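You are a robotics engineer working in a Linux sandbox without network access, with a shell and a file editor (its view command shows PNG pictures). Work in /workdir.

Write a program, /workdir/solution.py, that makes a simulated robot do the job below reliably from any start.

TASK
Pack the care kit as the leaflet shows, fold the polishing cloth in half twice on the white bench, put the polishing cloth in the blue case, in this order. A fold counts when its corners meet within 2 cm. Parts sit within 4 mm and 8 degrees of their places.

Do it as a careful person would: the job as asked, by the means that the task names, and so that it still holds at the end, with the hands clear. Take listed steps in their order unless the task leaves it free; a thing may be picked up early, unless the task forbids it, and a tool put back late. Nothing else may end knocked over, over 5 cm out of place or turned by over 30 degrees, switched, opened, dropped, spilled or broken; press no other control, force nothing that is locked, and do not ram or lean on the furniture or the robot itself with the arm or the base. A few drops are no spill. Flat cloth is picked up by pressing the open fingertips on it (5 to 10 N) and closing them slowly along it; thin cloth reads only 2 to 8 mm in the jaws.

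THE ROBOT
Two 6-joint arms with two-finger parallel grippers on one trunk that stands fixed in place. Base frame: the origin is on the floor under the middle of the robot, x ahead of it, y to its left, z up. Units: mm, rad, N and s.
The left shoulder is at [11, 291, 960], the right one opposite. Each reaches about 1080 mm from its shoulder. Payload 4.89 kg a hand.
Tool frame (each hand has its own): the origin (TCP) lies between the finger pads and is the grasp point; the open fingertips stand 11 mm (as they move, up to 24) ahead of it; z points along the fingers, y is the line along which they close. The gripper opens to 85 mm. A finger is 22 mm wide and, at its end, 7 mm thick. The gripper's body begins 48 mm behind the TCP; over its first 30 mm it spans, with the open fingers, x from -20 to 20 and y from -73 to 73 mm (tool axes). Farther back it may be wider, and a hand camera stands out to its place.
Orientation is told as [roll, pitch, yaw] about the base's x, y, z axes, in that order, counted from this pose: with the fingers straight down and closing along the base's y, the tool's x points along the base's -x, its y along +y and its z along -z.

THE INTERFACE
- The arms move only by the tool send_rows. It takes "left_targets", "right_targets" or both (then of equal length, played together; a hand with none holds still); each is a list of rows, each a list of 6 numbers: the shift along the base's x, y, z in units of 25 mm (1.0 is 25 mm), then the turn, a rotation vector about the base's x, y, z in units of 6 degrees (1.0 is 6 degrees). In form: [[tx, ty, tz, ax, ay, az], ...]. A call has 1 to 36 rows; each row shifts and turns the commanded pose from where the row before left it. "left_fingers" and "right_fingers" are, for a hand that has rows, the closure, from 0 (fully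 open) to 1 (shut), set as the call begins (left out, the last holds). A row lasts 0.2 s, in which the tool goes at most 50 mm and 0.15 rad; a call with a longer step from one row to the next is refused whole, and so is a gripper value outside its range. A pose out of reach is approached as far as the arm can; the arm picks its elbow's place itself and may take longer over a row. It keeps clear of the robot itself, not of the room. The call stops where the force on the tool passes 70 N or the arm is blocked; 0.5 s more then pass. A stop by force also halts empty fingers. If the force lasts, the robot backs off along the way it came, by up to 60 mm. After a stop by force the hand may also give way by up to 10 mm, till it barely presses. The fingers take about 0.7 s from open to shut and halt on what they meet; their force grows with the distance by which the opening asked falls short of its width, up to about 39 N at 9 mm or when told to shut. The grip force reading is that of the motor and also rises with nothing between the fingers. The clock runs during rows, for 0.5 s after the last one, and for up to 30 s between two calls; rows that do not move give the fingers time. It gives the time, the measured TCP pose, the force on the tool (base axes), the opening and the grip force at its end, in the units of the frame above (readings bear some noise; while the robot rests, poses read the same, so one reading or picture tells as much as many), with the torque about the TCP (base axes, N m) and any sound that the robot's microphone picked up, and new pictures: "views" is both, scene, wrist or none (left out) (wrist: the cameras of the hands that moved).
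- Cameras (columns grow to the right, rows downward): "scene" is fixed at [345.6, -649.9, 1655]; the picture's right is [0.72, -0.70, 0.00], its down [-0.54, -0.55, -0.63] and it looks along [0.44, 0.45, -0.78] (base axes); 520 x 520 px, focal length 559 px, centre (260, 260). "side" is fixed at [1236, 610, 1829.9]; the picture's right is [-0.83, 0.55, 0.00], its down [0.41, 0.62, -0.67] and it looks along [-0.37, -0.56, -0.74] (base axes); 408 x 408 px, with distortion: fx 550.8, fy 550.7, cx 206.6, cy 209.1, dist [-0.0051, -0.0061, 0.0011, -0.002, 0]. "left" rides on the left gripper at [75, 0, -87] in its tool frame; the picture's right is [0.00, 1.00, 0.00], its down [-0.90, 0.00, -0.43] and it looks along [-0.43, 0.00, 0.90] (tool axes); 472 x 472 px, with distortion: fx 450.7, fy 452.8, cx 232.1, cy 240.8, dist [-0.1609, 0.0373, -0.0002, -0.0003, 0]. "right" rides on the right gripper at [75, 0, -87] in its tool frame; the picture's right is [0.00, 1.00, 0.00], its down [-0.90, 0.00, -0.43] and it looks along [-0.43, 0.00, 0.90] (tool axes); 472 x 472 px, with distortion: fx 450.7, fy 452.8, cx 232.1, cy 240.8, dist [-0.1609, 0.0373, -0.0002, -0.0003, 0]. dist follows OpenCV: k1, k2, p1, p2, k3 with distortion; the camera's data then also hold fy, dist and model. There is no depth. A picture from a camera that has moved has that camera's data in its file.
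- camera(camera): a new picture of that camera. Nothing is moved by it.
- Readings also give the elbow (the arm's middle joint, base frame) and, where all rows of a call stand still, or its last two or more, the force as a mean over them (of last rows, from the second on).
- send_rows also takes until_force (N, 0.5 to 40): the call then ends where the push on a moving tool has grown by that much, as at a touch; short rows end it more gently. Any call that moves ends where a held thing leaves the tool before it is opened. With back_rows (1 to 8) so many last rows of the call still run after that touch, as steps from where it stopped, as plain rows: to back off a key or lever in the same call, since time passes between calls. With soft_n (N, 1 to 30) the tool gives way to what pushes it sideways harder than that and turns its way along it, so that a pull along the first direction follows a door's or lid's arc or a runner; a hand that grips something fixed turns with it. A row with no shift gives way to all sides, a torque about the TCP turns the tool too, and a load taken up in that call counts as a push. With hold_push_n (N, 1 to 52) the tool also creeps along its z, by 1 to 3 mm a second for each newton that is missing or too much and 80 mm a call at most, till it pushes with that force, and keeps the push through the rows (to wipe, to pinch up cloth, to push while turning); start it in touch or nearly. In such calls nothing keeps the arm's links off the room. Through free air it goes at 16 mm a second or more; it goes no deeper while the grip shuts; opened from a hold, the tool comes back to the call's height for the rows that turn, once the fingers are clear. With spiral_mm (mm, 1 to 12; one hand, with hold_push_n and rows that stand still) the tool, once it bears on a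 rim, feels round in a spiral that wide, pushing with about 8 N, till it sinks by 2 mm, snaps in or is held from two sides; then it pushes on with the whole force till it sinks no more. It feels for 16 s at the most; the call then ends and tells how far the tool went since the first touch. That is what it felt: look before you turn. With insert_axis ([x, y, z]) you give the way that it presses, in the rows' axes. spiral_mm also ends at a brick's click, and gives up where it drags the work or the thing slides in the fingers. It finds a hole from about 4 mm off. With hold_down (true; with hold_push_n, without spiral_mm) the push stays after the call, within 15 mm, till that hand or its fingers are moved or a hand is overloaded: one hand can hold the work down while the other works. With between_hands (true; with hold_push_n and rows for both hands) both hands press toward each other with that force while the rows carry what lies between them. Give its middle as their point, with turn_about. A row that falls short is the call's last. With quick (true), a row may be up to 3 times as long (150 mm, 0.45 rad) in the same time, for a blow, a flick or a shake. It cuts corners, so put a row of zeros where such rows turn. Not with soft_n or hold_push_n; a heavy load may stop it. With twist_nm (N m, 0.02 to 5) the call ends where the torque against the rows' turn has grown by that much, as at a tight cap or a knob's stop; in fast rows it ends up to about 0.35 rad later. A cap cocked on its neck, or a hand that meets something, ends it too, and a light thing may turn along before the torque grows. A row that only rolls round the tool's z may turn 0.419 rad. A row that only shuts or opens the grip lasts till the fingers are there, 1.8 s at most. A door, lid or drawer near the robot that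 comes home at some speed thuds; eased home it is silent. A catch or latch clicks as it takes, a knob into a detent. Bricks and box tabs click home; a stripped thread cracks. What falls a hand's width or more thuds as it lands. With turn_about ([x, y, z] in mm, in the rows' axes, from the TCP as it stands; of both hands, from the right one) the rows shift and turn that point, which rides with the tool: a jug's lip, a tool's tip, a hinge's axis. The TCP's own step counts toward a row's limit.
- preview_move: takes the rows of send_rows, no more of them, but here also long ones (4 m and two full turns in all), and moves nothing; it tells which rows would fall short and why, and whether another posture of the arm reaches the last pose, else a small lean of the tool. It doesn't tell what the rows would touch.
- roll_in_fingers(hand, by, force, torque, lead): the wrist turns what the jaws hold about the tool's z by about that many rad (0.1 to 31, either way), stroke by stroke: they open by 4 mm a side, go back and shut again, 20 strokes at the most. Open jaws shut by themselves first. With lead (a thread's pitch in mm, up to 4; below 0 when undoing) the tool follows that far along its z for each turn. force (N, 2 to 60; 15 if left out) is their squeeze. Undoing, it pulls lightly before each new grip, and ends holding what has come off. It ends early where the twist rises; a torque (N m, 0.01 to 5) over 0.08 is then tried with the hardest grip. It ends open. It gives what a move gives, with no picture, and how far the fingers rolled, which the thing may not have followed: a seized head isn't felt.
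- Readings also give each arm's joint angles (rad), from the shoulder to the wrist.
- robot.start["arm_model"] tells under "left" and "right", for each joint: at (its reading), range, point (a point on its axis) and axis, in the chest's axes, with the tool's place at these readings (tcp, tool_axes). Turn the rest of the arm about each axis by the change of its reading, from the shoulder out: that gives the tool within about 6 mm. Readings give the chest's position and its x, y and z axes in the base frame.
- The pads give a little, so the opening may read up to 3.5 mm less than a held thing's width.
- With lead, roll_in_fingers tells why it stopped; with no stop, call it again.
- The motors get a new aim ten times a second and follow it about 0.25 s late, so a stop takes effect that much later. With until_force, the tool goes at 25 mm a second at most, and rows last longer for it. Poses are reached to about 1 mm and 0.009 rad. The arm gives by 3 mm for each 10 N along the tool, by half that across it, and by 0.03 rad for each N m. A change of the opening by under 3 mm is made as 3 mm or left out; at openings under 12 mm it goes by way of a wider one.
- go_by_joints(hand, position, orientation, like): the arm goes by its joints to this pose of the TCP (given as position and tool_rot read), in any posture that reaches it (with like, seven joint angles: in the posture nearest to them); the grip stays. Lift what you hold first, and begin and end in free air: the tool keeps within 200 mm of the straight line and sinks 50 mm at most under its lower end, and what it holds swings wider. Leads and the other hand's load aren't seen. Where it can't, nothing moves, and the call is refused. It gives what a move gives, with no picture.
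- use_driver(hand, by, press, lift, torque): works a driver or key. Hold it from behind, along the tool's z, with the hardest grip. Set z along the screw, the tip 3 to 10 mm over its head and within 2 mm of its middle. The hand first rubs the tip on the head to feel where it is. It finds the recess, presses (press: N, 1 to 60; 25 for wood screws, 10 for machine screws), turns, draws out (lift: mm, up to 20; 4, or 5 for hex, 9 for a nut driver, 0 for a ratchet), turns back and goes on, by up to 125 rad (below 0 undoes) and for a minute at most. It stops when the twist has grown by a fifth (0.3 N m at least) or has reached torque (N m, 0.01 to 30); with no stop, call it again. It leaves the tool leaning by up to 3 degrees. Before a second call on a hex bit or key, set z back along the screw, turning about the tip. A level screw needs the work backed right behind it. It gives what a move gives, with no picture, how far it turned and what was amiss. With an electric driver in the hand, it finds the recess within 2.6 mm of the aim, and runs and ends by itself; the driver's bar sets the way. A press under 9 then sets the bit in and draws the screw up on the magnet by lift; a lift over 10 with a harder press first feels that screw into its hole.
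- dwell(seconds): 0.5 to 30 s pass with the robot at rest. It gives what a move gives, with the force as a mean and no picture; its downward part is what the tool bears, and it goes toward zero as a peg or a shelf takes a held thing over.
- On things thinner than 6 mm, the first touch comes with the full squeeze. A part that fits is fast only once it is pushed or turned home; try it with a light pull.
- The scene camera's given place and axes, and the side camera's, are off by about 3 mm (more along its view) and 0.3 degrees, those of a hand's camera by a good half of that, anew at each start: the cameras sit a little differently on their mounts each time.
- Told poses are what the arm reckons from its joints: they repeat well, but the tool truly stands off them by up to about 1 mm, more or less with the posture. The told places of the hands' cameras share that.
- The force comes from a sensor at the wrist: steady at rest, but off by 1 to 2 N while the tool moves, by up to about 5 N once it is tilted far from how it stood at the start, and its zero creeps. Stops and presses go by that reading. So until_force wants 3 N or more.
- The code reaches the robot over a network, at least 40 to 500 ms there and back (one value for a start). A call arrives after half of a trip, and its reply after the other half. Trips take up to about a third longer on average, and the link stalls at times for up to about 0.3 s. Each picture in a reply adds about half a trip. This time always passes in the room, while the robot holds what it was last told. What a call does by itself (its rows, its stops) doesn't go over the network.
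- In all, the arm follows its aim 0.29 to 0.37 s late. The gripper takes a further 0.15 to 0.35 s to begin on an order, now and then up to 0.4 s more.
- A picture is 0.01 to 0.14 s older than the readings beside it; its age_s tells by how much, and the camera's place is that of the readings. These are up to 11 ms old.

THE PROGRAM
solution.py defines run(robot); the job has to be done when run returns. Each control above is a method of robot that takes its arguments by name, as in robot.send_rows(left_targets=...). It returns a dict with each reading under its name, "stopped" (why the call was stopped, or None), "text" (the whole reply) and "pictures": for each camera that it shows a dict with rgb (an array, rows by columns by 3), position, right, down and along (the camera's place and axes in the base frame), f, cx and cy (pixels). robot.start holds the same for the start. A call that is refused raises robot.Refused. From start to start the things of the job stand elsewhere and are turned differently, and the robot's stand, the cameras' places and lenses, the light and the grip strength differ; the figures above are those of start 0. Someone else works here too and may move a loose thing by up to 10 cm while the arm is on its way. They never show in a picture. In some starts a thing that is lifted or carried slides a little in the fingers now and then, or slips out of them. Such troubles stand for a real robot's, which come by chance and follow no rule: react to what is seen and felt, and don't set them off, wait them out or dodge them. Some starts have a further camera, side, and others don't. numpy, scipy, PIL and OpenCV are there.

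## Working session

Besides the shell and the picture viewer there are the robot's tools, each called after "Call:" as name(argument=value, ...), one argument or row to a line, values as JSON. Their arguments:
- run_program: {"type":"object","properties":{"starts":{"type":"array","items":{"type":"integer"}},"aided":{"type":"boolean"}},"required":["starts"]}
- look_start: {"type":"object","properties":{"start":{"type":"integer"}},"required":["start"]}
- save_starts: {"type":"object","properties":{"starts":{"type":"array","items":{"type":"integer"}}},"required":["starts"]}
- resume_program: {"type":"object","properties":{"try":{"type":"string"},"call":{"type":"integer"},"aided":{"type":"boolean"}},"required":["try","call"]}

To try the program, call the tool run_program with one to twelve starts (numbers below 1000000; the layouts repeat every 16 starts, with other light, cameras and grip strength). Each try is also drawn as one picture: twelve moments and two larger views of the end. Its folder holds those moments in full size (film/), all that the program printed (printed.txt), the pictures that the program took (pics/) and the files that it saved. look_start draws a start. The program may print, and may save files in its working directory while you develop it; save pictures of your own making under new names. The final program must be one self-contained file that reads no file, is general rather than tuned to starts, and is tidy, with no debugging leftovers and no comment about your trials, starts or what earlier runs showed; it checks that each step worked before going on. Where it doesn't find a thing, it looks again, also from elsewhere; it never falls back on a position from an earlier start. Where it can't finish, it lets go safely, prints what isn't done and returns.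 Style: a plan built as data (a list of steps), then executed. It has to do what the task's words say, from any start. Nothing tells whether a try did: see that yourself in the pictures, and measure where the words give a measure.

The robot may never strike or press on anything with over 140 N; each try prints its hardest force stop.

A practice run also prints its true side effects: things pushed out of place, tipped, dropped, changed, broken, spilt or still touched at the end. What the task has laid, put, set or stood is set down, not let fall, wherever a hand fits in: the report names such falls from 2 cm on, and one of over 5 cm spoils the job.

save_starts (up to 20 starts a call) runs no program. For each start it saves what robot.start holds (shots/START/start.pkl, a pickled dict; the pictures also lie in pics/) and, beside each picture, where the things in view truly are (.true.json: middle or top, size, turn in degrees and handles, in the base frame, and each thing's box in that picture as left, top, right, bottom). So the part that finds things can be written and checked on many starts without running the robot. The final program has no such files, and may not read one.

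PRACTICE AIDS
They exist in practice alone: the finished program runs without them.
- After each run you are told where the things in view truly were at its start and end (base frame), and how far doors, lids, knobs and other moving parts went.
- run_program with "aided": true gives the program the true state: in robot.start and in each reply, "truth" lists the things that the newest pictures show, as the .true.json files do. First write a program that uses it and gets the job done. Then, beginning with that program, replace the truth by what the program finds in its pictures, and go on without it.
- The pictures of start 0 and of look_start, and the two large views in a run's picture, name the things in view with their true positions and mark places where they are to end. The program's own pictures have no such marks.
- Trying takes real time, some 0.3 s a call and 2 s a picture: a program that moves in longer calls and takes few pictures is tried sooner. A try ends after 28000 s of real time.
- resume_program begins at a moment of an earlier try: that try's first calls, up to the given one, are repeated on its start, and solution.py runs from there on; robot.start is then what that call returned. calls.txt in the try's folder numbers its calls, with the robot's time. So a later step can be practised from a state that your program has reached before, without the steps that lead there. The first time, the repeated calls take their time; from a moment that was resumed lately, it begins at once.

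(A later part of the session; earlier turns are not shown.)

```bash
cd /workdir; ls; wc -l src/*.py dev.py e14.py; cat src/a_base.py
```

```text
D.py
L.py
__pycache__
chk.py
dev.py
e1.py
e10.py
e11.py
e12.py
e13.py
e14.py
e2.py
e3.py
e4.py
e5.py
e6.py
e7.py
e8.py
e9.py
last.sh
lib0.py
mk.sh
pics
runs
sheet.py
shots
solution.py
src
start0
t1.py
t2.py
t3.py
t4.py
t5.py
t6.py
t7.py
t8.py
v
  194 src/a_base.py
  125 src/b_view.py
  301 src/c_kit.py
  399 src/d_pack.py
   34 src/e_cloth.py
  101 dev.py
   85 e14.py
 1239 total
import math
from dataclasses import dataclass, replace
from functools import lru_cache

import cv2
import numpy as np
from scipy import ndimage
from scipy.optimize import least_squares
from scipy.spatial.transform import Rotation

HANDS = ("left", "right")
UP = np.array([0.0, 0.0, 1.0])
TOOL_DOWN = np.diag([-1.0, 1.0, -1.0])
CAMERA_AT = np.array([75.0, 0.0, -87.0])
CAMERA_PITCH = math.atan2(0.43, 0.90)
MAX_OPENING = 85.0


class Trouble(Exception):
    """A step that could not be done."""


# ---------------------------------------------------------------- geometry

def unit(v):
    return np.asarray(v, float) / np.linalg.norm(v)


def dist(a, b):
    return float(np.linalg.norm(np.asarray(a, float) - np.asarray(b, float)))


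def heading(angle):
    return np.array([math.cos(angle), math.sin(angle)])


def bearing(v):
    return math.atan2(v[1], v[0])


def wrap(angle, period=2 * math.pi):
    return (angle + period / 2) % period - period / 2


def at(xy, z):
    return np.array([xy[0], xy[1], z], float)


def turn(vector):
    return Rotation.from_rotvec(vector).as_matrix()


def turn_between(a, b):
    return Rotation.from_matrix(b @ a.T).as_rotvec()


def tool(yaw=0.0, lean=0.0, towards=None):
    """Tool axes: fingers down, turned by yaw, their tips swung by lean towards a bearing."""
    towards = yaw if towards is None else towards
    return turn(lean * at(heading(towards - math.pi / 2), 0)) @ turn(yaw * UP) @ TOOL_DOWN


def tilt_and_yaw(axes):
    """Splits tool axes into a turn about the vertical and the tilt that follows it."""
    sideways = np.cross(-UP, axes[:, 2])
    tilt = sideways * math.atan2(np.linalg.norm(sideways), -axes[2, 2]) / max(np.linalg.norm(sideways), 1e-12)
    return tilt, bearing(-(turn(-tilt) @ axes)[:, 0])


def aimed(target, distance, yaw, lean):
    """The tool pose at which its camera looks at a point from a distance."""
    axes = tool(yaw, lean)
    sight = axes @ [-math.sin(CAMERA_PITCH), 0, math.cos(CAMERA_PITCH)]
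    return np.asarray(target, float) - sight * distance - axes @ CAMERA_AT, axes


# ---------------------------------------------------------------- arms

class Reach:
    """Closed-form joint angles of one arm in its working posture (elbow up)."""

    def __init__(self, model, chest):
        points = np.array(model["point"], float)
        self.mirror = np.diag([1.0, -np.sign(points[0, 1]), 1.0])
        self.base = self.mirror @ (points[0] + chest)
        axis = np.array(model["axis"][1], float)
        flat = lambda v: np.linalg.norm(v - (v @ axis) * axis)
        self.upper = flat(points[3] - points[1])
        self.fore = flat(points[4] - points[3])
        self.offset = abs((points[5] - points[0]) @ axis)
        along = np.array(model["axis"][6], float)
        link = points[6] - points[5]
        self.wrist = np.linalg.norm(link - (link @ along) * along)
        self.hand = abs((np.array(model["tcp"]) - points[5]) @ along)
        self.roll_limit = model["range"][6][1]

    def joints(self, p, axes):
        """Spare reach in mm, wrist bend and wrist roll at a pose."""
        x, z = self.mirror @ axes[:, 0], self.mirror @ axes[:, 2]
        w = self.mirror @ p - self.hand * z - self.base
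        radius = math.hypot(w[0], w[1])
        if radius < 2 * self.offset:
            return -1e3, 0.0, 0.0
        swing = bearing(w) - math.asin(self.offset / radius)
        side = at(heading(swing + math.pi / 2), 0)
        link = unit(np.cross(z, side))
        span = np.linalg.norm(w - self.offset * side - self.wrist * link)
        spare = min(self.upper + self.fore - span, span - 200.0)
        roll = math.atan2(np.cross(link, -x) @ z, link @ -x)
        return spare, math.asin(np.clip(side @ z, -1, 1)), roll

    def outward(self, xy):
        """The bearing of a place as seen from the arm's base."""
        return bearing(np.asarray(xy)[:2] - (self.mirror @ self.base)[:2])

    def slack(self, p, axes):
        """Above zero where the pose is reached with room to spare (about mm)."""
        spare, bend, roll = self.joints(np.asarray(p, float), axes)
        return min(spare - 6.0, 300 * (1.15 - abs(bend)), 300 * (self.roll_limit - 0.08 - abs(roll)))


class Rig:
    """The robot, with the poses that its hands were last sent to."""

    def __init__(self, robot):
        self.robot = robot
        self.reply = robot.start
        chest = np.array(robot.start["chest position"], float)
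        self.reach = {h: Reach(robot.start["arm_model"][h], chest) for h in HANDS}
        self.aim = {h: self.pose(h) for h in HANDS}

    def pose(self, hand):
        rpy = self.reply[hand + "_tool_rot"]
        return (np.array(self.reply[hand + "_position"], float),
                Rotation.from_euler("xyz", rpy).as_matrix() @ TOOL_DOWN)

    def opening(self, hand):
        return float(self.reply[hand + "_gripper_width"])

    def force(self, hand):
        return np.array(self.reply[hand + "_force"], float)

    def send(self, paths, openings=None, **options):
        """Plays poses, one a row, for one or both hands. Tells whether all were reached."""
        count = max(len(path) for path in paths.values())
        paths = {h: list(path) + [path[-1]] * (count - len(path)) for h, path in paths.items()}
        for first in range(0, count, 36):
            call = dict(options)
            for hand, path in paths.items():
                rows = []
                for p, axes in path[first:first + 36]:
                    was, was_axes = self.aim[hand]
                    rows.append([float(v) for v in (*((p - was) / 25), *(np.degrees(turn_between(was_axes, axes)) / 6))])
                    self.aim[hand] = (np.array(p, float), axes)
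                call[hand + "_targets"] = rows
                if openings and hand in openings and first == 0:
                    call[hand + "_fingers"] = float(np.clip(1 - openings[hand] / MAX_OPENING, 0, 1))
            self.reply = self.robot.send_rows(**call)
            astray = any(dist(self.pose(h)[0], self.aim[h][0]) > 8 for h in paths)
            if self.reply["stopped"] or astray or "hold_push_n" in options:
                for hand in paths:
                    self.aim[hand] = self.pose(hand)
                if self.reply["stopped"] or "hold_push_n" not in options:
                    return False
        return True

    def sweep(self, hand, start, end):
        """The pose as a function of the way from 0 to 1, turning the way round that the wrist allows."""
        (tilt0, yaw0), (tilt1, yaw1) = tilt_and_yaw(start[1]), tilt_and_yaw(end[1])
        short = wrap(yaw1 - yaw0)

        def way(swing):
            return lambda t: (start[0] + t * (end[0] - start[0]),
                              turn(tilt0 + t * (tilt1 - tilt0)) @ turn((yaw0 + t * swing) * UP) @ TOOL_DOWN)

        rolls = [self.reach[hand].joints(*way(short)(t))[2] for t in np.linspace(0, 1, 7)]
        swing = short if np.abs(np.diff(rolls)).max() < math.pi else short - math.copysign(2 * math.pi, short)
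        return way(swing), abs(swing) + dist(tilt0, tilt1)

    def glide(self, goals, step=45.0, openings=None, **options):
        """Moves one or both hands along straight lines, so that they arrive together."""
        goals = {h: (np.asarray(p, float), self.aim[h][1] if axes is None else axes) for h, (p, axes) in goals.items()}
        ways = {h: self.sweep(h, self.aim[h], goals[h]) for h in goals}
        count = max(math.ceil(max(dist(goals[h][0], self.aim[h][0]) / step, ways[h][1] / 0.14, 0.5)) for h in goals)
        return self.send({h: [ways[h][0](k / count) for k in range(1, count + 1)] for h in goals}, openings, **options)

    def move(self, hand, p, axes=None, step=45.0, opening=None, **options):
        return self.glide({hand: (p, axes)}, step, None if opening is None else {hand: opening}, **options)

    def shift(self, hand, by, step=45.0, **options):
        return self.move(hand, self.aim[hand][0] + by, None, step, **options)

    def stay(self, hands, rows=1, openings=None, **options):
        return self.send({h: [self.aim[h]] * rows for h in hands}, openings, **options)
```

```bash
cd /workdir; cat src/b_view.py; cat src/e_cloth.py; cat dev.py
```

```text
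# ---------------------------------------------------------------- pictures

HUES = {"red": (2, 13), "orange": (25, 11), "amber": (35, 14), "yellow": (43, 13), "green": (140, 30),
        "cyan": (199, 12), "blue": (221, 11)}


def ramp(value, zero, one):
    return np.clip((value - zero) / (one - zero), 0, 1)


def grid(xs, ys, z):
    x, y = np.meshgrid(xs, ys, indexing="ij")
    return np.dstack([x, y, np.full(x.shape, float(z))])


def ring(radius, z, sides=36):
    angles = (np.arange(sides) + 0.5) * 2 * math.pi / sides
    return np.c_[radius * np.cos(angles), radius * np.sin(angles), np.full(sides, float(z))]


def bench_colour(picture):
    """The colour of the pale bench, by which a camera's cast is taken out."""
    pixels = np.asarray(picture["rgb"], np.float32)[::4, ::4].reshape(-1, 3)
    tint = np.ptp(pixels, axis=1) / (pixels.max(1) + 1)
    pale = pixels[tint <= max(0.25, tint.min())]
    return np.median(pale[pale.sum(1) >= 0.75 * np.percentile(pale.sum(1), 90)], 0)


class View:
    """One picture with its camera; mount is a small correction (shift, turn) in the camera's axes."""

    def __init__(self, picture, white=None, mount=np.zeros(6)):
        own = bench_colour(picture)
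        white = own if white is None else white * np.clip(own.sum() / white.sum(), 0.7, 1.3)
        self.rgb = np.float32(picture["rgb"] / white)
        u, _, vt = np.linalg.svd(np.array([picture[k] for k in ("right", "down", "along")], float).T)
        self.told = np.array(picture["position"], float), u @ vt
        self.focal = np.array([picture["f"], picture.get("fy", picture["f"])], float)
        self.centre = np.array([picture["cx"], picture["cy"]], float) - 0.5
        self.lens = np.array(picture.get("dist", [0.0] * 5), float)
        self.clear = np.ones(self.rgb.shape[:2], np.float32)
        self.maps = {}
        self.remount(mount)

    def remount(self, mount):
        self.position = self.told[0] + self.told[1] @ mount[:3]
        self.axes = self.told[1] @ turn(mount[3:])

    def hide(self, points, margin=3):
        """Marks the pixels that a convex body covers."""
        outline = cv2.convexHull(np.int32(np.round(self.project(points))))
        cv2.fillConvexPoly(self.clear, outline, 0.0)
        cv2.polylines(self.clear, [outline], True, 0.0, 2 * margin + 1)

    def hide_fingers(self, p, axes, opening):
        for side in (-1, 1):
            for block in finger_blocks(opening):
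                self.hide(p + (block * [1, side, 1]) @ axes.T)

    def shows(self, point):
        return self.sample(self.clear, np.array([[point]]))[0, 0] > 0.99

    def colour(self, name):
        """For each pixel, how far it has a named colour (0 to 1)."""
        if not self.maps:
            hue, saturation, value = cv2.split(cv2.cvtColor(cv2.GaussianBlur(self.rgb, (0, 0), 0.7), cv2.COLOR_RGB2HSV))
            vivid = ramp(saturation, 0.12, 0.62) * ramp(saturation * value, 0.04, 0.12)
            for key, (middle, width) in HUES.items():
                self.maps[key] = vivid * ramp(np.abs(wrap(hue - middle, 360)), width + 2, width - 2)
            self.maps["black"] = ramp(value, 0.6, 0.22) * ramp(saturation * value, 0.16, 0.08)
            self.maps["pale"] = ramp(self.rgb.min(-1), 0.25, 0.7) * ramp(saturation, 0.5, 0.15)
        return self.maps[name]

    def project(self, points):
        """Pixels of base-frame points; far outside the picture for those that can't be seen."""
        local = (np.asarray(points, float) - self.position) @ self.axes
        depth = np.maximum(local[..., 2], 1e-3)
        x, y = np.clip(local[..., 0] / depth, -1.2, 1.2), np.clip(local[..., 1] / depth, -1.2, 1.2)
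        k1, k2, p1, p2, k3 = self.lens
        r2 = x * x + y * y
        radial = 1 + r2 * (k1 + r2 * (k2 + r2 * k3))
        bent = np.stack([x * radial + 2 * p1 * x * y + p2 * (r2 + 2 * x * x),
                         y * radial + p1 * (r2 + 2 * y * y) + 2 * p2 * x * y], -1)
        return np.where(local[..., 2:] > 1, bent * self.focal + self.centre, -1e3)

    def rays(self, pixels):
        """Directions through pixels, in the camera's axes."""
        matrix = np.array([[self.focal[0], 0, self.centre[0]], [0, self.focal[1], self.centre[1]], [0, 0, 1]])
        flat = cv2.undistortPointsIter(np.asarray(pixels, float).reshape(-1, 1, 2), matrix, self.lens, None, None,
                                       (cv2.TERM_CRITERIA_COUNT, 20, 0)).reshape(-1, 2)
        return np.c_[flat, np.ones(len(flat))]

    def meet(self, rays, z):
        """Where rays in the camera's axes meet the level z."""
        rays = rays @ self.axes.T
        return self.position[:2] + rays[:, :2] * ((z - self.position[2]) / rays[:, 2])[:, None]

    def locate(self, pixel, z):
        return self.meet(self.rays([pixel]), z)[0]

    def sample(self, image, points):
        """Values of an image of this view at a 2-D array of base-frame points; 0 outside it."""
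        pixels = self.project(points).astype(np.float32)
        return cv2.remap(np.asarray(image, np.float32), pixels[..., 0], pixels[..., 1], cv2.INTER_LINEAR)

    def scale(self, point):
        """Pixels to the millimetre at a point."""
        return self.focal[0] / max((np.asarray(point) - self.position) @ self.axes[:, 2], 1.0)


def tip_ahead(opening):
    """How far the fingertips stand ahead of the TCP."""
    return float(np.interp(opening, [0, 20, 35, 52, 70, 85], [24.0, 24.0, 23.0, 20.5, 16.0, 11.0]))


def finger_blocks(opening):
    """Corners of the pad and of the links of the finger on the tool's +y side."""
    inner, tip = opening / 2, tip_ahead(opening)
    pad = [(x, y, z) for x in (-11, 11) for y, z in
           ((inner, tip), (inner + 7, tip), (inner + 9, tip - 38), (inner, tip - 38))]
    links = [(x, y, z) for x in (-14, 14) for y, z in
             ((inner + 3, tip - 36), (inner + 24, tip - 44), (inner + 30, -52), (inner / 3, -52))]
    return np.array(pad, float), np.array(links, float)


# ---------------------------------------------------------------- the cloth

CLOTH_LEVEL = BENCH + 2
INSET = 10.0
GATHER_OPENING = 52.0
TOUCH = BENCH + 24.5


def cloth_patch(views, centre, half, step):
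    """Points of the largest piece of cloth within a square around a place."""
    points = grid(centre[0] + np.arange(-half, half, step), centre[1] + np.arange(-half, half, step), CLOTH_LEVEL)
    labels, count = ndimage.label(ndimage.binary_opening(mosaic(views, "orange", points)[0] > 0.5, iterations=2))
    if count == 0:
        return np.zeros((0, 2))
    return points[ndimage.binary_fill_holes(labels == 1 + np.argmax(np.bincount(labels.ravel())[1:]))][:, :2]


def outline_corners(points):
    """The four corners of a roughly rectangular patch, anticlockwise."""
    box = cv2.boxPoints(cv2.minAreaRect(np.float32(points))).astype(float)
    middle, side = box.mean(0), bearing(box[1] - box[0])
    return np.array([points[np.argmax((points - middle) @ heading(side + math.pi / 4 + k * math.pi / 2))] for k in range(4)])


def corner_in(view, guess, inward, half=45.0):
    """The tip of the corner near a place, and how full the corner is (1 for a right angle)."""
    points = cloth_patch([view], guess, half, 0.5)
    if len(points) < 400:
        return None, 0.0
    depth = points @ heading(inward)
    tip = points[depth < depth.min() + 1.5].mean(0)
    return tip, float((depth < depth.min() + 25).sum() * 0.25 / 25 ** 2)
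import pickle, json
def truth(reply):
    return {t['name']: t for t in reply.get('truth', [])}
def show(rig, tag='', hands=HANDS):
    r = rig.reply
    print(tag, 't=%.1f' % r['time_s'], r['stopped'] or '', *[f"{h[0]}: p{r[h+'_position']} err{np.round(rig.pose(h)[0]-rig.aim[h][0],1).tolist()} rerr{np.round(turn_between(rig.aim[h][1],rig.pose(h)[1]),3).tolist()} F{r[h+'_force']} w{r[h+'_gripper_width']} g{r[h+'_gripper_force']}" for h in hands])
def look_pose(target, d, yaw=0.0, lean=-0.3):
    R = tool(yaw, lean)
    look = R @ np.array([-0.43, 0, 0.9])
    return np.asarray(target, float) - unit(look) * d - R @ CAMERA_AT, R
SHOTS = []
def snap(rig, cam, tag=''):
    r = rig.robot.camera(camera=cam)
    im = r['pictures'][cam]['rgb']
    if cam in HANDS: im = im[::-1, ::-1]
    im = cv2.resize(np.ascontiguousarray(im), (472, 472))
    cv2.putText(im, tag, (5, 465), 0, 0.6, (255, 255, 0), 2)
    SHOTS.append(im)
    return r
def dump(cols=4, name='sheet.png'):
    ims = SHOTS + [SHOTS[0] * 0] * (-len(SHOTS) % cols)
    cv2.imwrite(name, np.vstack([np.hstack(ims[i:i + cols]) for i in range(0, len(ims), cols)])[:, :, ::-1])
def corners(r):
    c = truth(r).get('polishing cloth')
    return None if c is None else np.array(c['own_corners'])
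ARM_MODEL = {'left': {'at': [0.36495, 0.47368, 0.0, 1.31144, 1.7853, 1.5708, 0.3646], 'range': [[-2.96706, 2.96706], [-1.65806, 1.95477], [0.0, 0.0], [0.03491, 2.86234], [-1.15192, 4.76475], [-2.96706, 2.96706], [-3.05433, 3.05433]], 'point': [[60.0, 420.0, 0.0], [10.7, 291.1, 0.0], [10.7, 291.1, 0.0], [238.6, 344.3, 378.2], [596.4, 207.5, 294.8], [551.1, 88.9, 294.8], [644.5, 53.2, 194.9]], 'axis': [[0.0, 0.0, -1.0], [0.3569, 0.9341, 0.0], [0.0, 0.0, 0.0], [0.3569, 0.9341, 0.0], [-0.3569, -0.9341, 0.0], [0.9341, -0.3569, 0.0001], [-0.0001, 0.0, 1.0]], 'slides': [False, False, False, False, False, False, False], 'tcp': [644.5, 53.2, 52.8], 'tool_axes': [[-1.0, 0.0004, -0.0001], [0.0004, 1.0, 0.0], [0.0001, 0.0, -1.0]]}, 'right': {'at': [-0.33249, -0.18797, 0.0, 2.15967, 1.97135, 1.57132, -0.33301], 'range': [[-2.96706, 2.96706], [-1.65806, 1.95477], [0.0, 0.0], [0.03491, 2.86234], [-1.15192, 4.76475], [-2.96706, 2.96706], [-3.05433, 3.05433]], 'point': [[60.0, -420.0, 0.0], [105.1, -289.6, 0.0], [105.1, -289.6, 0.0], [-12.8, -387.5, 417.5], [328.4, -505.3, 264.6], [369.8, -385.2, 264.6], [464.3, -417.9, 164.5]], 'axis': [[0.0, 0.0, 1.0], [0.3265, 0.9452, 0.0], [0.0, 0.0, 0.0], [0.3265, 0.9452, 0.0], [-0.3265, -0.9452, 0.0], [-0.9452, 0.3265, 0.0003], [-0.0004, -0.0005, -1.0]], 'slides': [False, False, False, False, False, False, False], 'tcp': [464.3, -418.0, 22.5], 'tool_axes': [[-1.0, -0.0004, 0.0004], [-0.0004, 1.0, -0.0005], [-0.0004, -0.0005, -1.0]]}}

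def resumed(robot):
    if 'arm_model' not in robot.start: robot.start['arm_model'] = ARM_MODEL
    if 'chest position' not in robot.start:
        keep = dict(robot.start); robot.start.update(robot.dwell(seconds=0.5))
    return Rig(robot)
def both(rig, P, Rs=None, step=45, **kw):
    return rig.glide({h: (P[h], None if Rs is None else Rs[h]) for h in P}, step, **kw)
def pinch2(rig, XY, Rs, w, F=7):
    hs = list(XY)
    both(rig, {h: at(XY[h], 900) for h in hs}, Rs, openings={h: w for h in hs})
    both(rig, {h: at(XY[h], 768) for h in hs}, Rs)
    rig.stay(hs, 5, hold_push_n=F); show(rig, 'push', hs)
    rig.stay(hs, 6, {h: 0 for h in hs}, hold_push_n=F); show(rig, 'shut', hs)
def edge_along(rig, h, xy, out):
    v = View(rig.robot.camera(camera=h)['pictures'][h])
    s = np.arange(-30, 30, 0.25)
    P = np.array([[at(xy + out * k, 741) for k in s]])
    o = v.sample(orange(v.rgb), P)[0]
    return xy + out * s[np.nonzero(o > 0.28)[0].max()]
def crop(rig, h, tag):
    r = rig.robot.camera(camera=h)
    im = cv2.resize(np.ascontiguousarray(r['pictures'][h]['rgb'][::-1, ::-1][120:330, 135:345]), (315, 315), interpolation=cv2.INTER_CUBIC)
    cv2.putText(im, tag, (5, 308), 0, 0.5, (0, 0, 255), 2); SHOTS.append(im)
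    return r
def trial(rig, h, xy, out, w, gap, tilt, F, steps=(0,), yaw0=0.0, keep=False):
    yaw = bearing(out) + np.pi / 2; yaw = yaw0 + wrap(yaw - yaw0, np.pi)
    R = tool(yaw)
    rig.move(h, at(xy, 810), R, opening=w)
    e = edge_along(rig, h, xy, out)
    R = tool(yaw, -tilt, bearing(out))
    tip = at(e + out * (gap - w / 2), 742.5 + abs(np.sin(tilt)) * (w / 2 + 7))
    rig.move(h, tip - 23.3 * R[:, 2], R)
    rig.stay([h], 4, hold_push_n=F); z = rig.pose(h)[0][2]
    for s in steps: rig.stay([h], 5 if s == 0 else 2, {h: s}, hold_push_n=F)
    p = rig.pose(h)[0]
    rig.move(h, p + at(-out * 4, 22), step=10)
    tag = f'w{w} g{gap} t{tilt} F{F} n{len(steps)}: {rig.opening(h)}'
    print(tag, z, p[2]); r = crop(rig, h, tag)
    if keep: return r
    rig.move(h, p + at(-out * 4, 4), step=10); rig.stay([h], 3, {h: 30}); rig.move(h, p + at(-out * 4, 25))
    return crop(rig, h, '')
def P(tag, r):
    c = corners(r); print(tag, None if c is None else c.astype(int).tolist()); return c
def gather(rig, XY, Rs, w, F=7):
    hs = list(XY)
    both(rig, {h: at(XY[h], 860) for h in hs}, Rs, openings={h: w for h in hs})
    both(rig, {h: at(XY[h], 765) for h in hs}, Rs)
    rig.stay(hs, 3, hold_push_n=F); show(rig, 'push', hs)
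    rig.stay(hs, 5, {h: 0 for h in hs}, hold_push_n=F); show(rig, 'shut', hs)
def cloth_corner(rig, h, guess, d):
    v = View(rig.robot.camera(camera=h)['pictures'][h])
    n = np.array([-d[1], d[0]])
    a, b = np.meshgrid(np.arange(-35, 35, .5), np.arange(-35, 35, .5))
    Pn = guess + a[..., None]*d + b[..., None]*n
    o = v.sample(orange(v.rgb), np.dstack([Pn, np.full(a.shape, 742.)])) > 0.28
    e1, e2 = (a + b)[o], (a - b)[o]
    near = a[o] < a[o].min() + 25
    e1, e2 = np.percentile(e1[near], 1), np.percentile(e2[near], 1)
    return guess + d*(e1+e2)/2 + n*(e1-e2)/2
np.set_printoptions(precision=2, suppress=True, linewidth=200)
LOG = []
def dbg(*a):
    LOG.append(' '.join(('%.2f' % x if isinstance(x, (float, np.floating)) else str(np.round(x, 2).tolist()) if isinstance(x, (np.ndarray, tuple)) else str(x)) for x in a))
    open('log.txt', 'a').write(LOG[-1] + '\n')
def dev_truth(cell, part):
    dbg('   truth', str(truth(cell.rig.robot.camera(camera='scene')).get(part.name)))
HELD = []
def dev_held(cell, part, grip, view):
    t = truth(cell.rig.reply).get(part.name)
    if t:
        held = grip.part_at(cell.rig.pose(PACKER))
        dbg('   truly held off', np.array(t['centre']) - held.foot - held.axes[:, 2] * t['size'][2] / 2, 'tilt', t['tilt'])
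    HELD.append((part.name, cell.rig.reply['pictures'][PACKER], cell.white[PACKER], cell.mount[PACKER], cell.rig.pose(PACKER), cell.rig.opening(PACKER), grip.foot, grip.axes, t))
    pickle.dump(HELD, open('held.pkl', 'wb'))
```

```bash
cd /workdir; cat e14.py; ls runs | tail -20
```

```text
S = {'left': 1, 'right': -1}
def C3(rig, tag, fresh=False):
    r = rig.robot.camera(camera='scene') if fresh else rig.reply
    c = corners(r)
    if c is None: dbg(tag, None); return
    dbg(tag, str(c.astype(int).tolist()), 'd03 %.0f d12 %.0f all %.0f open %.2f' % (dist(c[0], c[3]), dist(c[1], c[2]), max(dist(a, b) for a in c for b in c), truth(r)['polishing cloth']['lies_open'])); return c
def look(cell, h, tag=''):
    v = cell.look(h); im = np.ascontiguousarray(cell.rig.reply['pictures'][h]['rgb'][::-1, ::-1])
    cv2.putText(im, tag, (5, 465), 0, 0.8, (255, 255, 0), 2); SHOTS.append(im); dump(6); return v
def grab(cell, G, A, inset=INSET, w=GATHER_OPENING):
    rig = cell.rig
    rig.glide({h: (at(G[h] + inset * heading(A[h]), 880), tool(A[h])) for h in G}, openings={h: w for h in G})
    rig.glide({h: (at(G[h] + inset * heading(A[h]), 810), None) for h in G})
    for h in G:
        tip, full = corner_in(look(cell, h, 'pre'), G[h], A[h]); dbg(h, 'corner', tip, G[h], full); G[h] = tip
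    rig.glide({h: (at(G[h] + inset * heading(A[h]), 764), None) for h in G}, 20)
    rig.stay(list(G), 3, hold_push_n=7)
    rig.stay(list(G), 5, {h: 0 for h in G}, hold_push_n=7)
    dbg('shut', *[rig.opening(h) for h in G], *[rig.reply[h + '_gripper_force'] for h in G], *[rig.pose(h)[0][2] for h in G], rig.reply['time_s'])
    return {h: G[h] + inset * heading(A[h]) for h in G}
def tip_pose(xy, z, R): return at(xy, BENCH + z) - 24 * R[:, 2], R
def let_go(cell, hands, variant):
    rig = cell.rig
    if variant == 2:
        rig.stay(hands, 4, hold_push_n=3); rig.stay(hands, 4, {h: 26 for h in hands}, hold_push_n=3)
    else:
        rig.stay(hands, 4, {h: 14 for h in hands})
    rig.glide({h: (rig.aim[h][0] + UP * 30, None) for h in hands}, 8)
    if variant == 1:
        rig.stay(hands, 1, {h: 6 for h in hands})
        rig.glide({h: (at(rig.aim[h][0][:2] + 3 * heading(tilt_and_yaw(rig.aim[h][1])[1]), 769), None) for h in hands}, 8)
        rig.stay(hands, 5, hold_push_n=10)
        rig.glide({h: (rig.aim[h][0] + UP * 30, None) for h in hands}, 8)
    rig.glide({h: (at(rig.aim[h][0], 825), None) for h in hands}, 15, {h: 70 for h in hands})
def fold(cell, hold, open_mid, u, variant, lean=0.0, L=342):
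    rig = cell.rig
    c0 = (hold['left'] + hold['right']) / 2; W = dist(hold['left'], hold['right']) / 2; u0 = bearing(hold['left'] - hold['right']) - np.pi / 2
    def go(c, a, z, step=20, lean=0.0):
        ok = rig.glide({h: tip_pose(c + S[h] * W * heading(a + np.pi / 2), z, tool(a - S[h] * np.pi / 4, lean * (h == 'left'), -0.3)) for h in HANDS}, step)
        if not ok: dbg('SHORT', rig.reply['stopped'], c, a, z)
    d = heading(u); hang = open_mid - 48 * d
    go(c0, u0, 25, 10, lean)
    go(c0 + 40 * heading(u0), u0, 200, 20, lean); c1 = c0 + 70 * heading(u0); go(c1, u0, L + 15, 20, lean)
    for k in (1, 2, 3): go(c1 + (hang - c1) * k / 3, u0 + wrap(u - u0) * k / 3, L + 15, 20, lean * (1 - k / 3))
    C3(rig, 'hang', True)
    go(hang + 40 * d, u, L - 17); go(hang + 200 * d, u, L - 142); go(hang + 150 * d, u, 150); go(open_mid + 77 * d, u, 80)
    T = {}
    for h in HANDS:
        a = u - S[h] * np.pi / 4
        T[h], full = corner_in(look(cell, h, 'free'), open_mid + S[h] * (W + 7) * heading(u + np.pi / 2), a); dbg(h, 'free', T[h], full)
    C3(rig, 'laid')
    u = bearing(T['left'] - T['right']) - np.pi / 2; dbg('span', dist(T['left'], T['right']), 2 * W + 14)
    mid = (T['left'] + T['right']) / 2 + 5 * heading(u)
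    go(mid + 20 * heading(u), u, 35, 12); go(mid, u, 5, 8)
    let_go(cell, HANDS, variant)
    look(cell, 'left', 'end'); look(cell, 'right', 'end'); C3(rig, 'end'); go(mid, u, 130)
    return T, u
def run(robot):
    resumed(robot); cell = Cell(robot); rig = cell.rig
    rig.glide({h: (PARKED[h], tool()) for h in HANDS})
    r = robot.camera(camera='scene'); T0 = truth(r); C = corners(r)[:, :2]; edge = T0['white bench']['top'][0] - 352
    cc = T0['care case']; case = Case(np.array(cc['centre'][:2]), np.radians(cc['yaw']))
    variant = {815: 0, 700: 1, 771: 2, 740: 0, 656: 1, 787: 2, 750: 1}[int(cc['centre'][0])]; dbg('variant', variant)
    u0 = bearing(C[2]-C[1]+C[3]-C[0]); x0 = max(edge + 70, min(640, edge + 150))
    hold = grab(cell, {'left': C[0], 'right': C[1]}, {'left': u0 - np.pi/4, 'right': u0 + np.pi/4})
    T, u = fold(cell, hold, np.array([x0, 130]), 0.0, variant)
    w = u + np.pi / 2
    rig.move('right', [700, -400, 950], tool(1.5))
    hold = grab(cell, {'left': T['right']}, {'left': w - np.pi/4})
    rig.move('left', *tip_pose(hold['left'], 8, tool(w - np.pi/4, 0.5, -0.3)), 10)
    hold.update(grab(cell, {'right': T['right'] + 166 * heading(u)}, {'right': w + np.pi/4}))
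    T, u = fold(cell, hold, np.array([x0, 60]), 0.0, variant, 0.5)
    rig.move('left', PARKED['left'], tool())
    cell.look_at('right', at(T['left'] + [85, -85], BENCH), 300, 0, -0.2, 85); look(cell, 'right', 'square')
    a = u - np.pi / 4
    p = grab(cell, {'right': T['left']}, {'right': a}, 15, 62)['right']
    h = 'right'
    rig.move(h, *tip_pose(p, 30, tool(a)), 10); rig.move(h, *tip_pose(p + 40 * heading(a), 270, tool(a)), 20); C3(rig, 'lift', True); snap(rig, 'scene', 'hang')
    mid = case.place(0, -31); rad = rig.reach[h].outward(mid)
    a = min((case.yaw + k for k in (np.pi / 4, 3 * np.pi / 4)), key=lambda a: abs(wrap(a - rad))); d = heading(a)
    rig.move(h, *tip_pose(mid + 140 * d, 270, tool(a)), 25)
    rig.move(h, *tip_pose(mid + 120 * d, 225, tool(a)), 15)
    rig.move(h, *tip_pose(mid - 85 * d, 35, tool(a)), 15); rig.move(h, *tip_pose(mid - 105 * d, 14, tool(a)), 8)
    let_go(cell, [h], variant); look(cell, h, 'in')
    cell.look_at(h, at(mid, BENCH), 380, 0, -0.2, 85); look(cell, h, 'case'); C3(rig, 'final')
014_start19
015_start16
015_start19
016_start17
016_start18
016_start20
016_start21
016_start22
016_start23
016_start24
016_start25
016_start26
016_start28
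017_start20
018_start16
018_start18
018_start20
018_start22
018_start23
018_start26
```

```bash
cd /workdir; for d in runs/018_*; do echo == $d; cat $d/log.txt; grep -n -i "stop" $d/calls.txt | head; done; ls runs/018_start16; head -30 runs/018_start16/calls.txt
```

```text
== runs/018_start16
variant 0
left corner [608.41, 263.82] [606.0, 265.0] 1.03
right corner [643.04, -76.94] [640.0, -77.0] 1.11
shut 2.80 7.20 2.40 2.10 764.20 764.20 13.50
hang [[586, 300, 1103], [593, -32, 1096], [617, -34, 782], [595, 308, 795]] d03 308 d12 315 all 464 open 0.10
left free [653.54, 304.99] 1.10
right free [650.19, -34.65] 1.15
laid [[710, 300, 827], [718, -32, 819], [648, -34, 741], [650, 307, 741]] d03 105 d12 105 all 354 open 0.50
span 339.66 342.37
end [[628, 296, 748], [649, -28, 743], [648, -34, 741], [650, 307, 741]] d03 26 d12 6 all 341 open 0.50
left corner [649.29, -33.05] [650.19, -34.65] 1.15
shut 7.20 17.40 764.20 60.90
right corner [800.03, -35.21] [816.18, -36.28] 1.11
shut 4.00 3.30 764.40 79.00
SHORT None [725.76, 42.94] 1.56 357
hang [[574, 128, 789], [596, 124, 1105], [602, -31, 976], [600, 27, 752]] d03 111 d12 202 all 366 open 0.11
left free [654.75, 130.9] 0.83
right free [648.92, -31.04] 3.17
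laid [[651, 134, 746], [721, 124, 828], [774, -41, 776], [613, 24, 745]] d03 116 d12 181 all 216 open 0.29
span 162.04 150.61
end [[652, 134, 741], [659, 123, 744], [758, -42, 767], [614, 18, 745]] d03 122 d12 194 all 207 open 0.27
right corner [651.5, 131.49] [654.75, 130.9] 0.92
shut 3.20 21.80 765.20 129.00
lift [[679, 97, 1009], [692, 83, 1016], [690, -7, 774], [605, 46, 741]] d03 283 d12 258 all 291 open 0.12
final [[693, -334, 745], [711, -345, 753], [895, -461, 751], [810, -437, 753]] d03 156 d12 218 all 239 open 0.25
== runs/018_start18
variant 1
left corner [533.5, 361.56] [532.0, 362.0] 1.00
right corner [473.76, 24.33] [471.0, 24.0] 1.10
shut 2.30 33.60 33.80 0.40 764.30 762.90 17.20
hang [[554, 297, 1102], [558, -34, 1095], [561, -32, 781], [574, 309, 798]] d03 305 d12 314 all 460 open 0.10
left free None 0.00
right free [619.83, -31.29] 1.09
laid [[679, 297, 824], [683, -34, 818], [617, -32, 741], [652, 308, 741]] d03 88 d12 101 all 352 open 0.45
== runs/018_start20
variant 2
left corner [567.56, 251.96] [569.0, 254.0] 1.02
right corner [618.48, -81.9] [618.0, -86.0] 1.11
shut 1.90 14.10 31.00 0.00 763.90 764.20 16.30
hang [[588, 296, 1099], [592, -31, 1096], [649, -40, 784], [610, 299, 793]] d03 307 d12 317 all 465 open 0.13
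left free [671.1, 298.69] 0.78
right free [667.92, -27.47] 0.78
laid [[713, 297, 822], [717, -31, 819], [667, -30, 741], [673, 301, 741]] d03 90 d12 93 all 344 open 0.45
span 326.18 337.58
end [[654, 300, 741], [674, -27, 742], [667, -33, 741], [673, 301, 741]] d03 19 d12 9 all 334 open 0.46
left corner [668.52, -35.37] [667.92, -27.47] 1.18
shut 3.00 5.80 763.90 75.00
right corner [812.08, -43.26] [833.91, -29.09] 0.84
shut 3.00 9.90 764.10 94.20
SHORT None [744.55, 37.63] 1.51 357
hang [[585, 133, 792], [598, 118, 1104], [587, 129, 1104], [610, 100, 780]] d03 43 d12 16 all 326 open 0.08
left free [665.08, 146.78] 0.57
right free None 0.00
laid [[666, 150, 748], [723, 118, 827], [712, 129, 827], [657, 74, 742]] d03 77 d12 16 all 116 open 0.22
== runs/018_start22
variant 0
left corner [590.52, 246.85] [591.0, 247.0] 1.01
right corner [614.65, -94.98] [612.0, -96.0] 1.11
shut 2.30 2.10 11.90 27.00 764.50 764.20 18.30
hang [[590, 296, 1099], [593, -32, 1095], [578, -36, 781], [586, 306, 794]] d03 305 d12 314 all 460 open 0.12
left free [657.2, 303.35] 1.10
right free [646.83, -33.39] 1.15
laid [[714, 296, 822], [718, -31, 817], [645, -34, 741], [658, 304, 741]] d03 99 d12 105 all 349 open 0.49
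span 336.90 342.55
end [[643, 293, 746], [647, -27, 743], [645, -34, 741], [658, 304, 741]] d03 19 d12 8 all 338 open 0.49
left corner [645.35, -35.25] [646.83, -33.39] 1.15
shut 3.10 7.70 764.20 68.20
right corner [792.64, -42.47] [812.75, -38.5] 1.08
shut 2.30 26.80 764.60 82.60
SHORT None [722.77, 38.12] 1.52 357
hang [[600, 147, 793], [593, 126, 1103], [589, 129, 1101], [607, 104, 778]] d03 46 d12 5 all 326 open 0.07
left free [665.2, 145.71] 0.79
right free None 0.00
laid [[665, 146, 742], [718, 125, 825], [713, 129, 823], [644, 96, 743]] d03 54 d12 7 all 114 open 0.23
== runs/018_start23
variant 1
left corner [459.56, 208.96] [459.0, 209.0] 1.03
right corner [491.52, -130.5] [491.0, -132.0] 1.09
shut 2.40 2.00 7.50 39.00 763.90 764.00 18.40
hang [[556, 296, 1095], [550, -40, 1098], [569, -48, 786], [597, 293, 788]] d03 310 d12 313 all 463 open 0.08
left free [617.07, 289.77] 1.08
right free [617.99, -30.16] 1.73
laid [[681, 295, 817], [675, -40, 821], [624, -37, 741], [621, 292, 741]] d03 97 d12 95 all 346 open 0.47
span 319.92 340.82
end [[623, 297, 742], [609, -35, 741], [622, -40, 741], [623, 291, 741]] d03 6 d12 14 all 337 open 0.48
left corner [610.24, -34.25] [617.99, -30.16] 1.44
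shut 2.40 39.00 765.90 77.80
right corner [744.06, -50.38] [783.99, -29.68] 0.51
shut 2.40 38.40 764.20 90.20
hang [[562, 122, 790], [553, 124, 1103], [550, -13, 1011], [563, 22, 761]] d03 104 d12 165 all 357 open 0.11
left free None 0.00
right free [605.0, -2.54] 2.84
laid [[651, 143, 752], [678, 124, 826], [667, 42, 773], [592, 15, 760]] d03 141 d12 98 all 154 open 0.24
== runs/018_start26
variant 2
left corner [605.96, 226.33] [604.0, 226.0] 1.03
right corner [627.6, -115.06] [626.0, -117.0] 1.12
shut 1.70 2.90 33.30 6.60 764.50 764.20 20.50
hang [[598, 287, 1094], [587, -39, 1094], [611, -52, 789], [619, 290, 793]] d03 302 d12 306 all 456 open 0.10
left free [656.38, 290.64] 1.10
right free [652.43, -50.66] 1.15
laid [[723, 287, 817], [712, -39, 816], [651, -52, 741], [655, 292, 741]] d03 102 d12 98 all 355 open 0.47
span 341.32 341.93
end [[673, 276, 743], [661, -52, 742], [651, -52, 741], [654, 292, 741]] d03 25 d12 10 all 344 open 0.47
left corner [651.76, -50.33] [652.43, -50.66] 1.20
shut 3.20 32.50 765.40 76.70
right corner [786.58, -57.75] [818.42, -52.58] 0.71
shut 2.30 8.00 764.10 93.90
SHORT None [723.46, 22.91] 1.51 357
hang [[592, 129, 819], [585, 126, 1112], [584, 127, 1109], [608, 76, 780]] d03 68 d12 3 all 337 open 0.09
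left free None 0.00
right free None 0.00
laid [[713, 176, 742], [710, 126, 835], [709, 127, 832], [658, 61, 746]] d03 128 d12 3 all 128 open 0.24
calls.txt
film
film.png
log.txt
pics
printed.txt
sheet.png
solution.py
1 2.5 s send_rows
2 2.6 s camera
3 5.9 s send_rows
4 7.1 s send_rows
5 8.0 s send_rows
6 9.1 s send_rows
7 10.6 s send_rows
8 11.9 s send_rows
9 13.5 s send_rows
10 14.9 s send_rows
11 17.4 s send_rows
12 19.7 s send_rows
13 21.1 s send_rows
14 22.5 s send_rows
15 23.9 s send_rows
16 24.0 s camera
17 25.4 s send_rows
18 28.3 s send_rows
19 29.9 s send_rows
20 31.4 s send_rows
21 32.3 s send_rows
22 33.4 s send_rows
23 35.5 s send_rows
24 37.2 s send_rows
25 39.2 s send_rows
26 40.7 s send_rows
27 42.5 s send_rows
28 43.4 s send_rows
29 44.5 s send_rows
30 46.1 s send_rows
```

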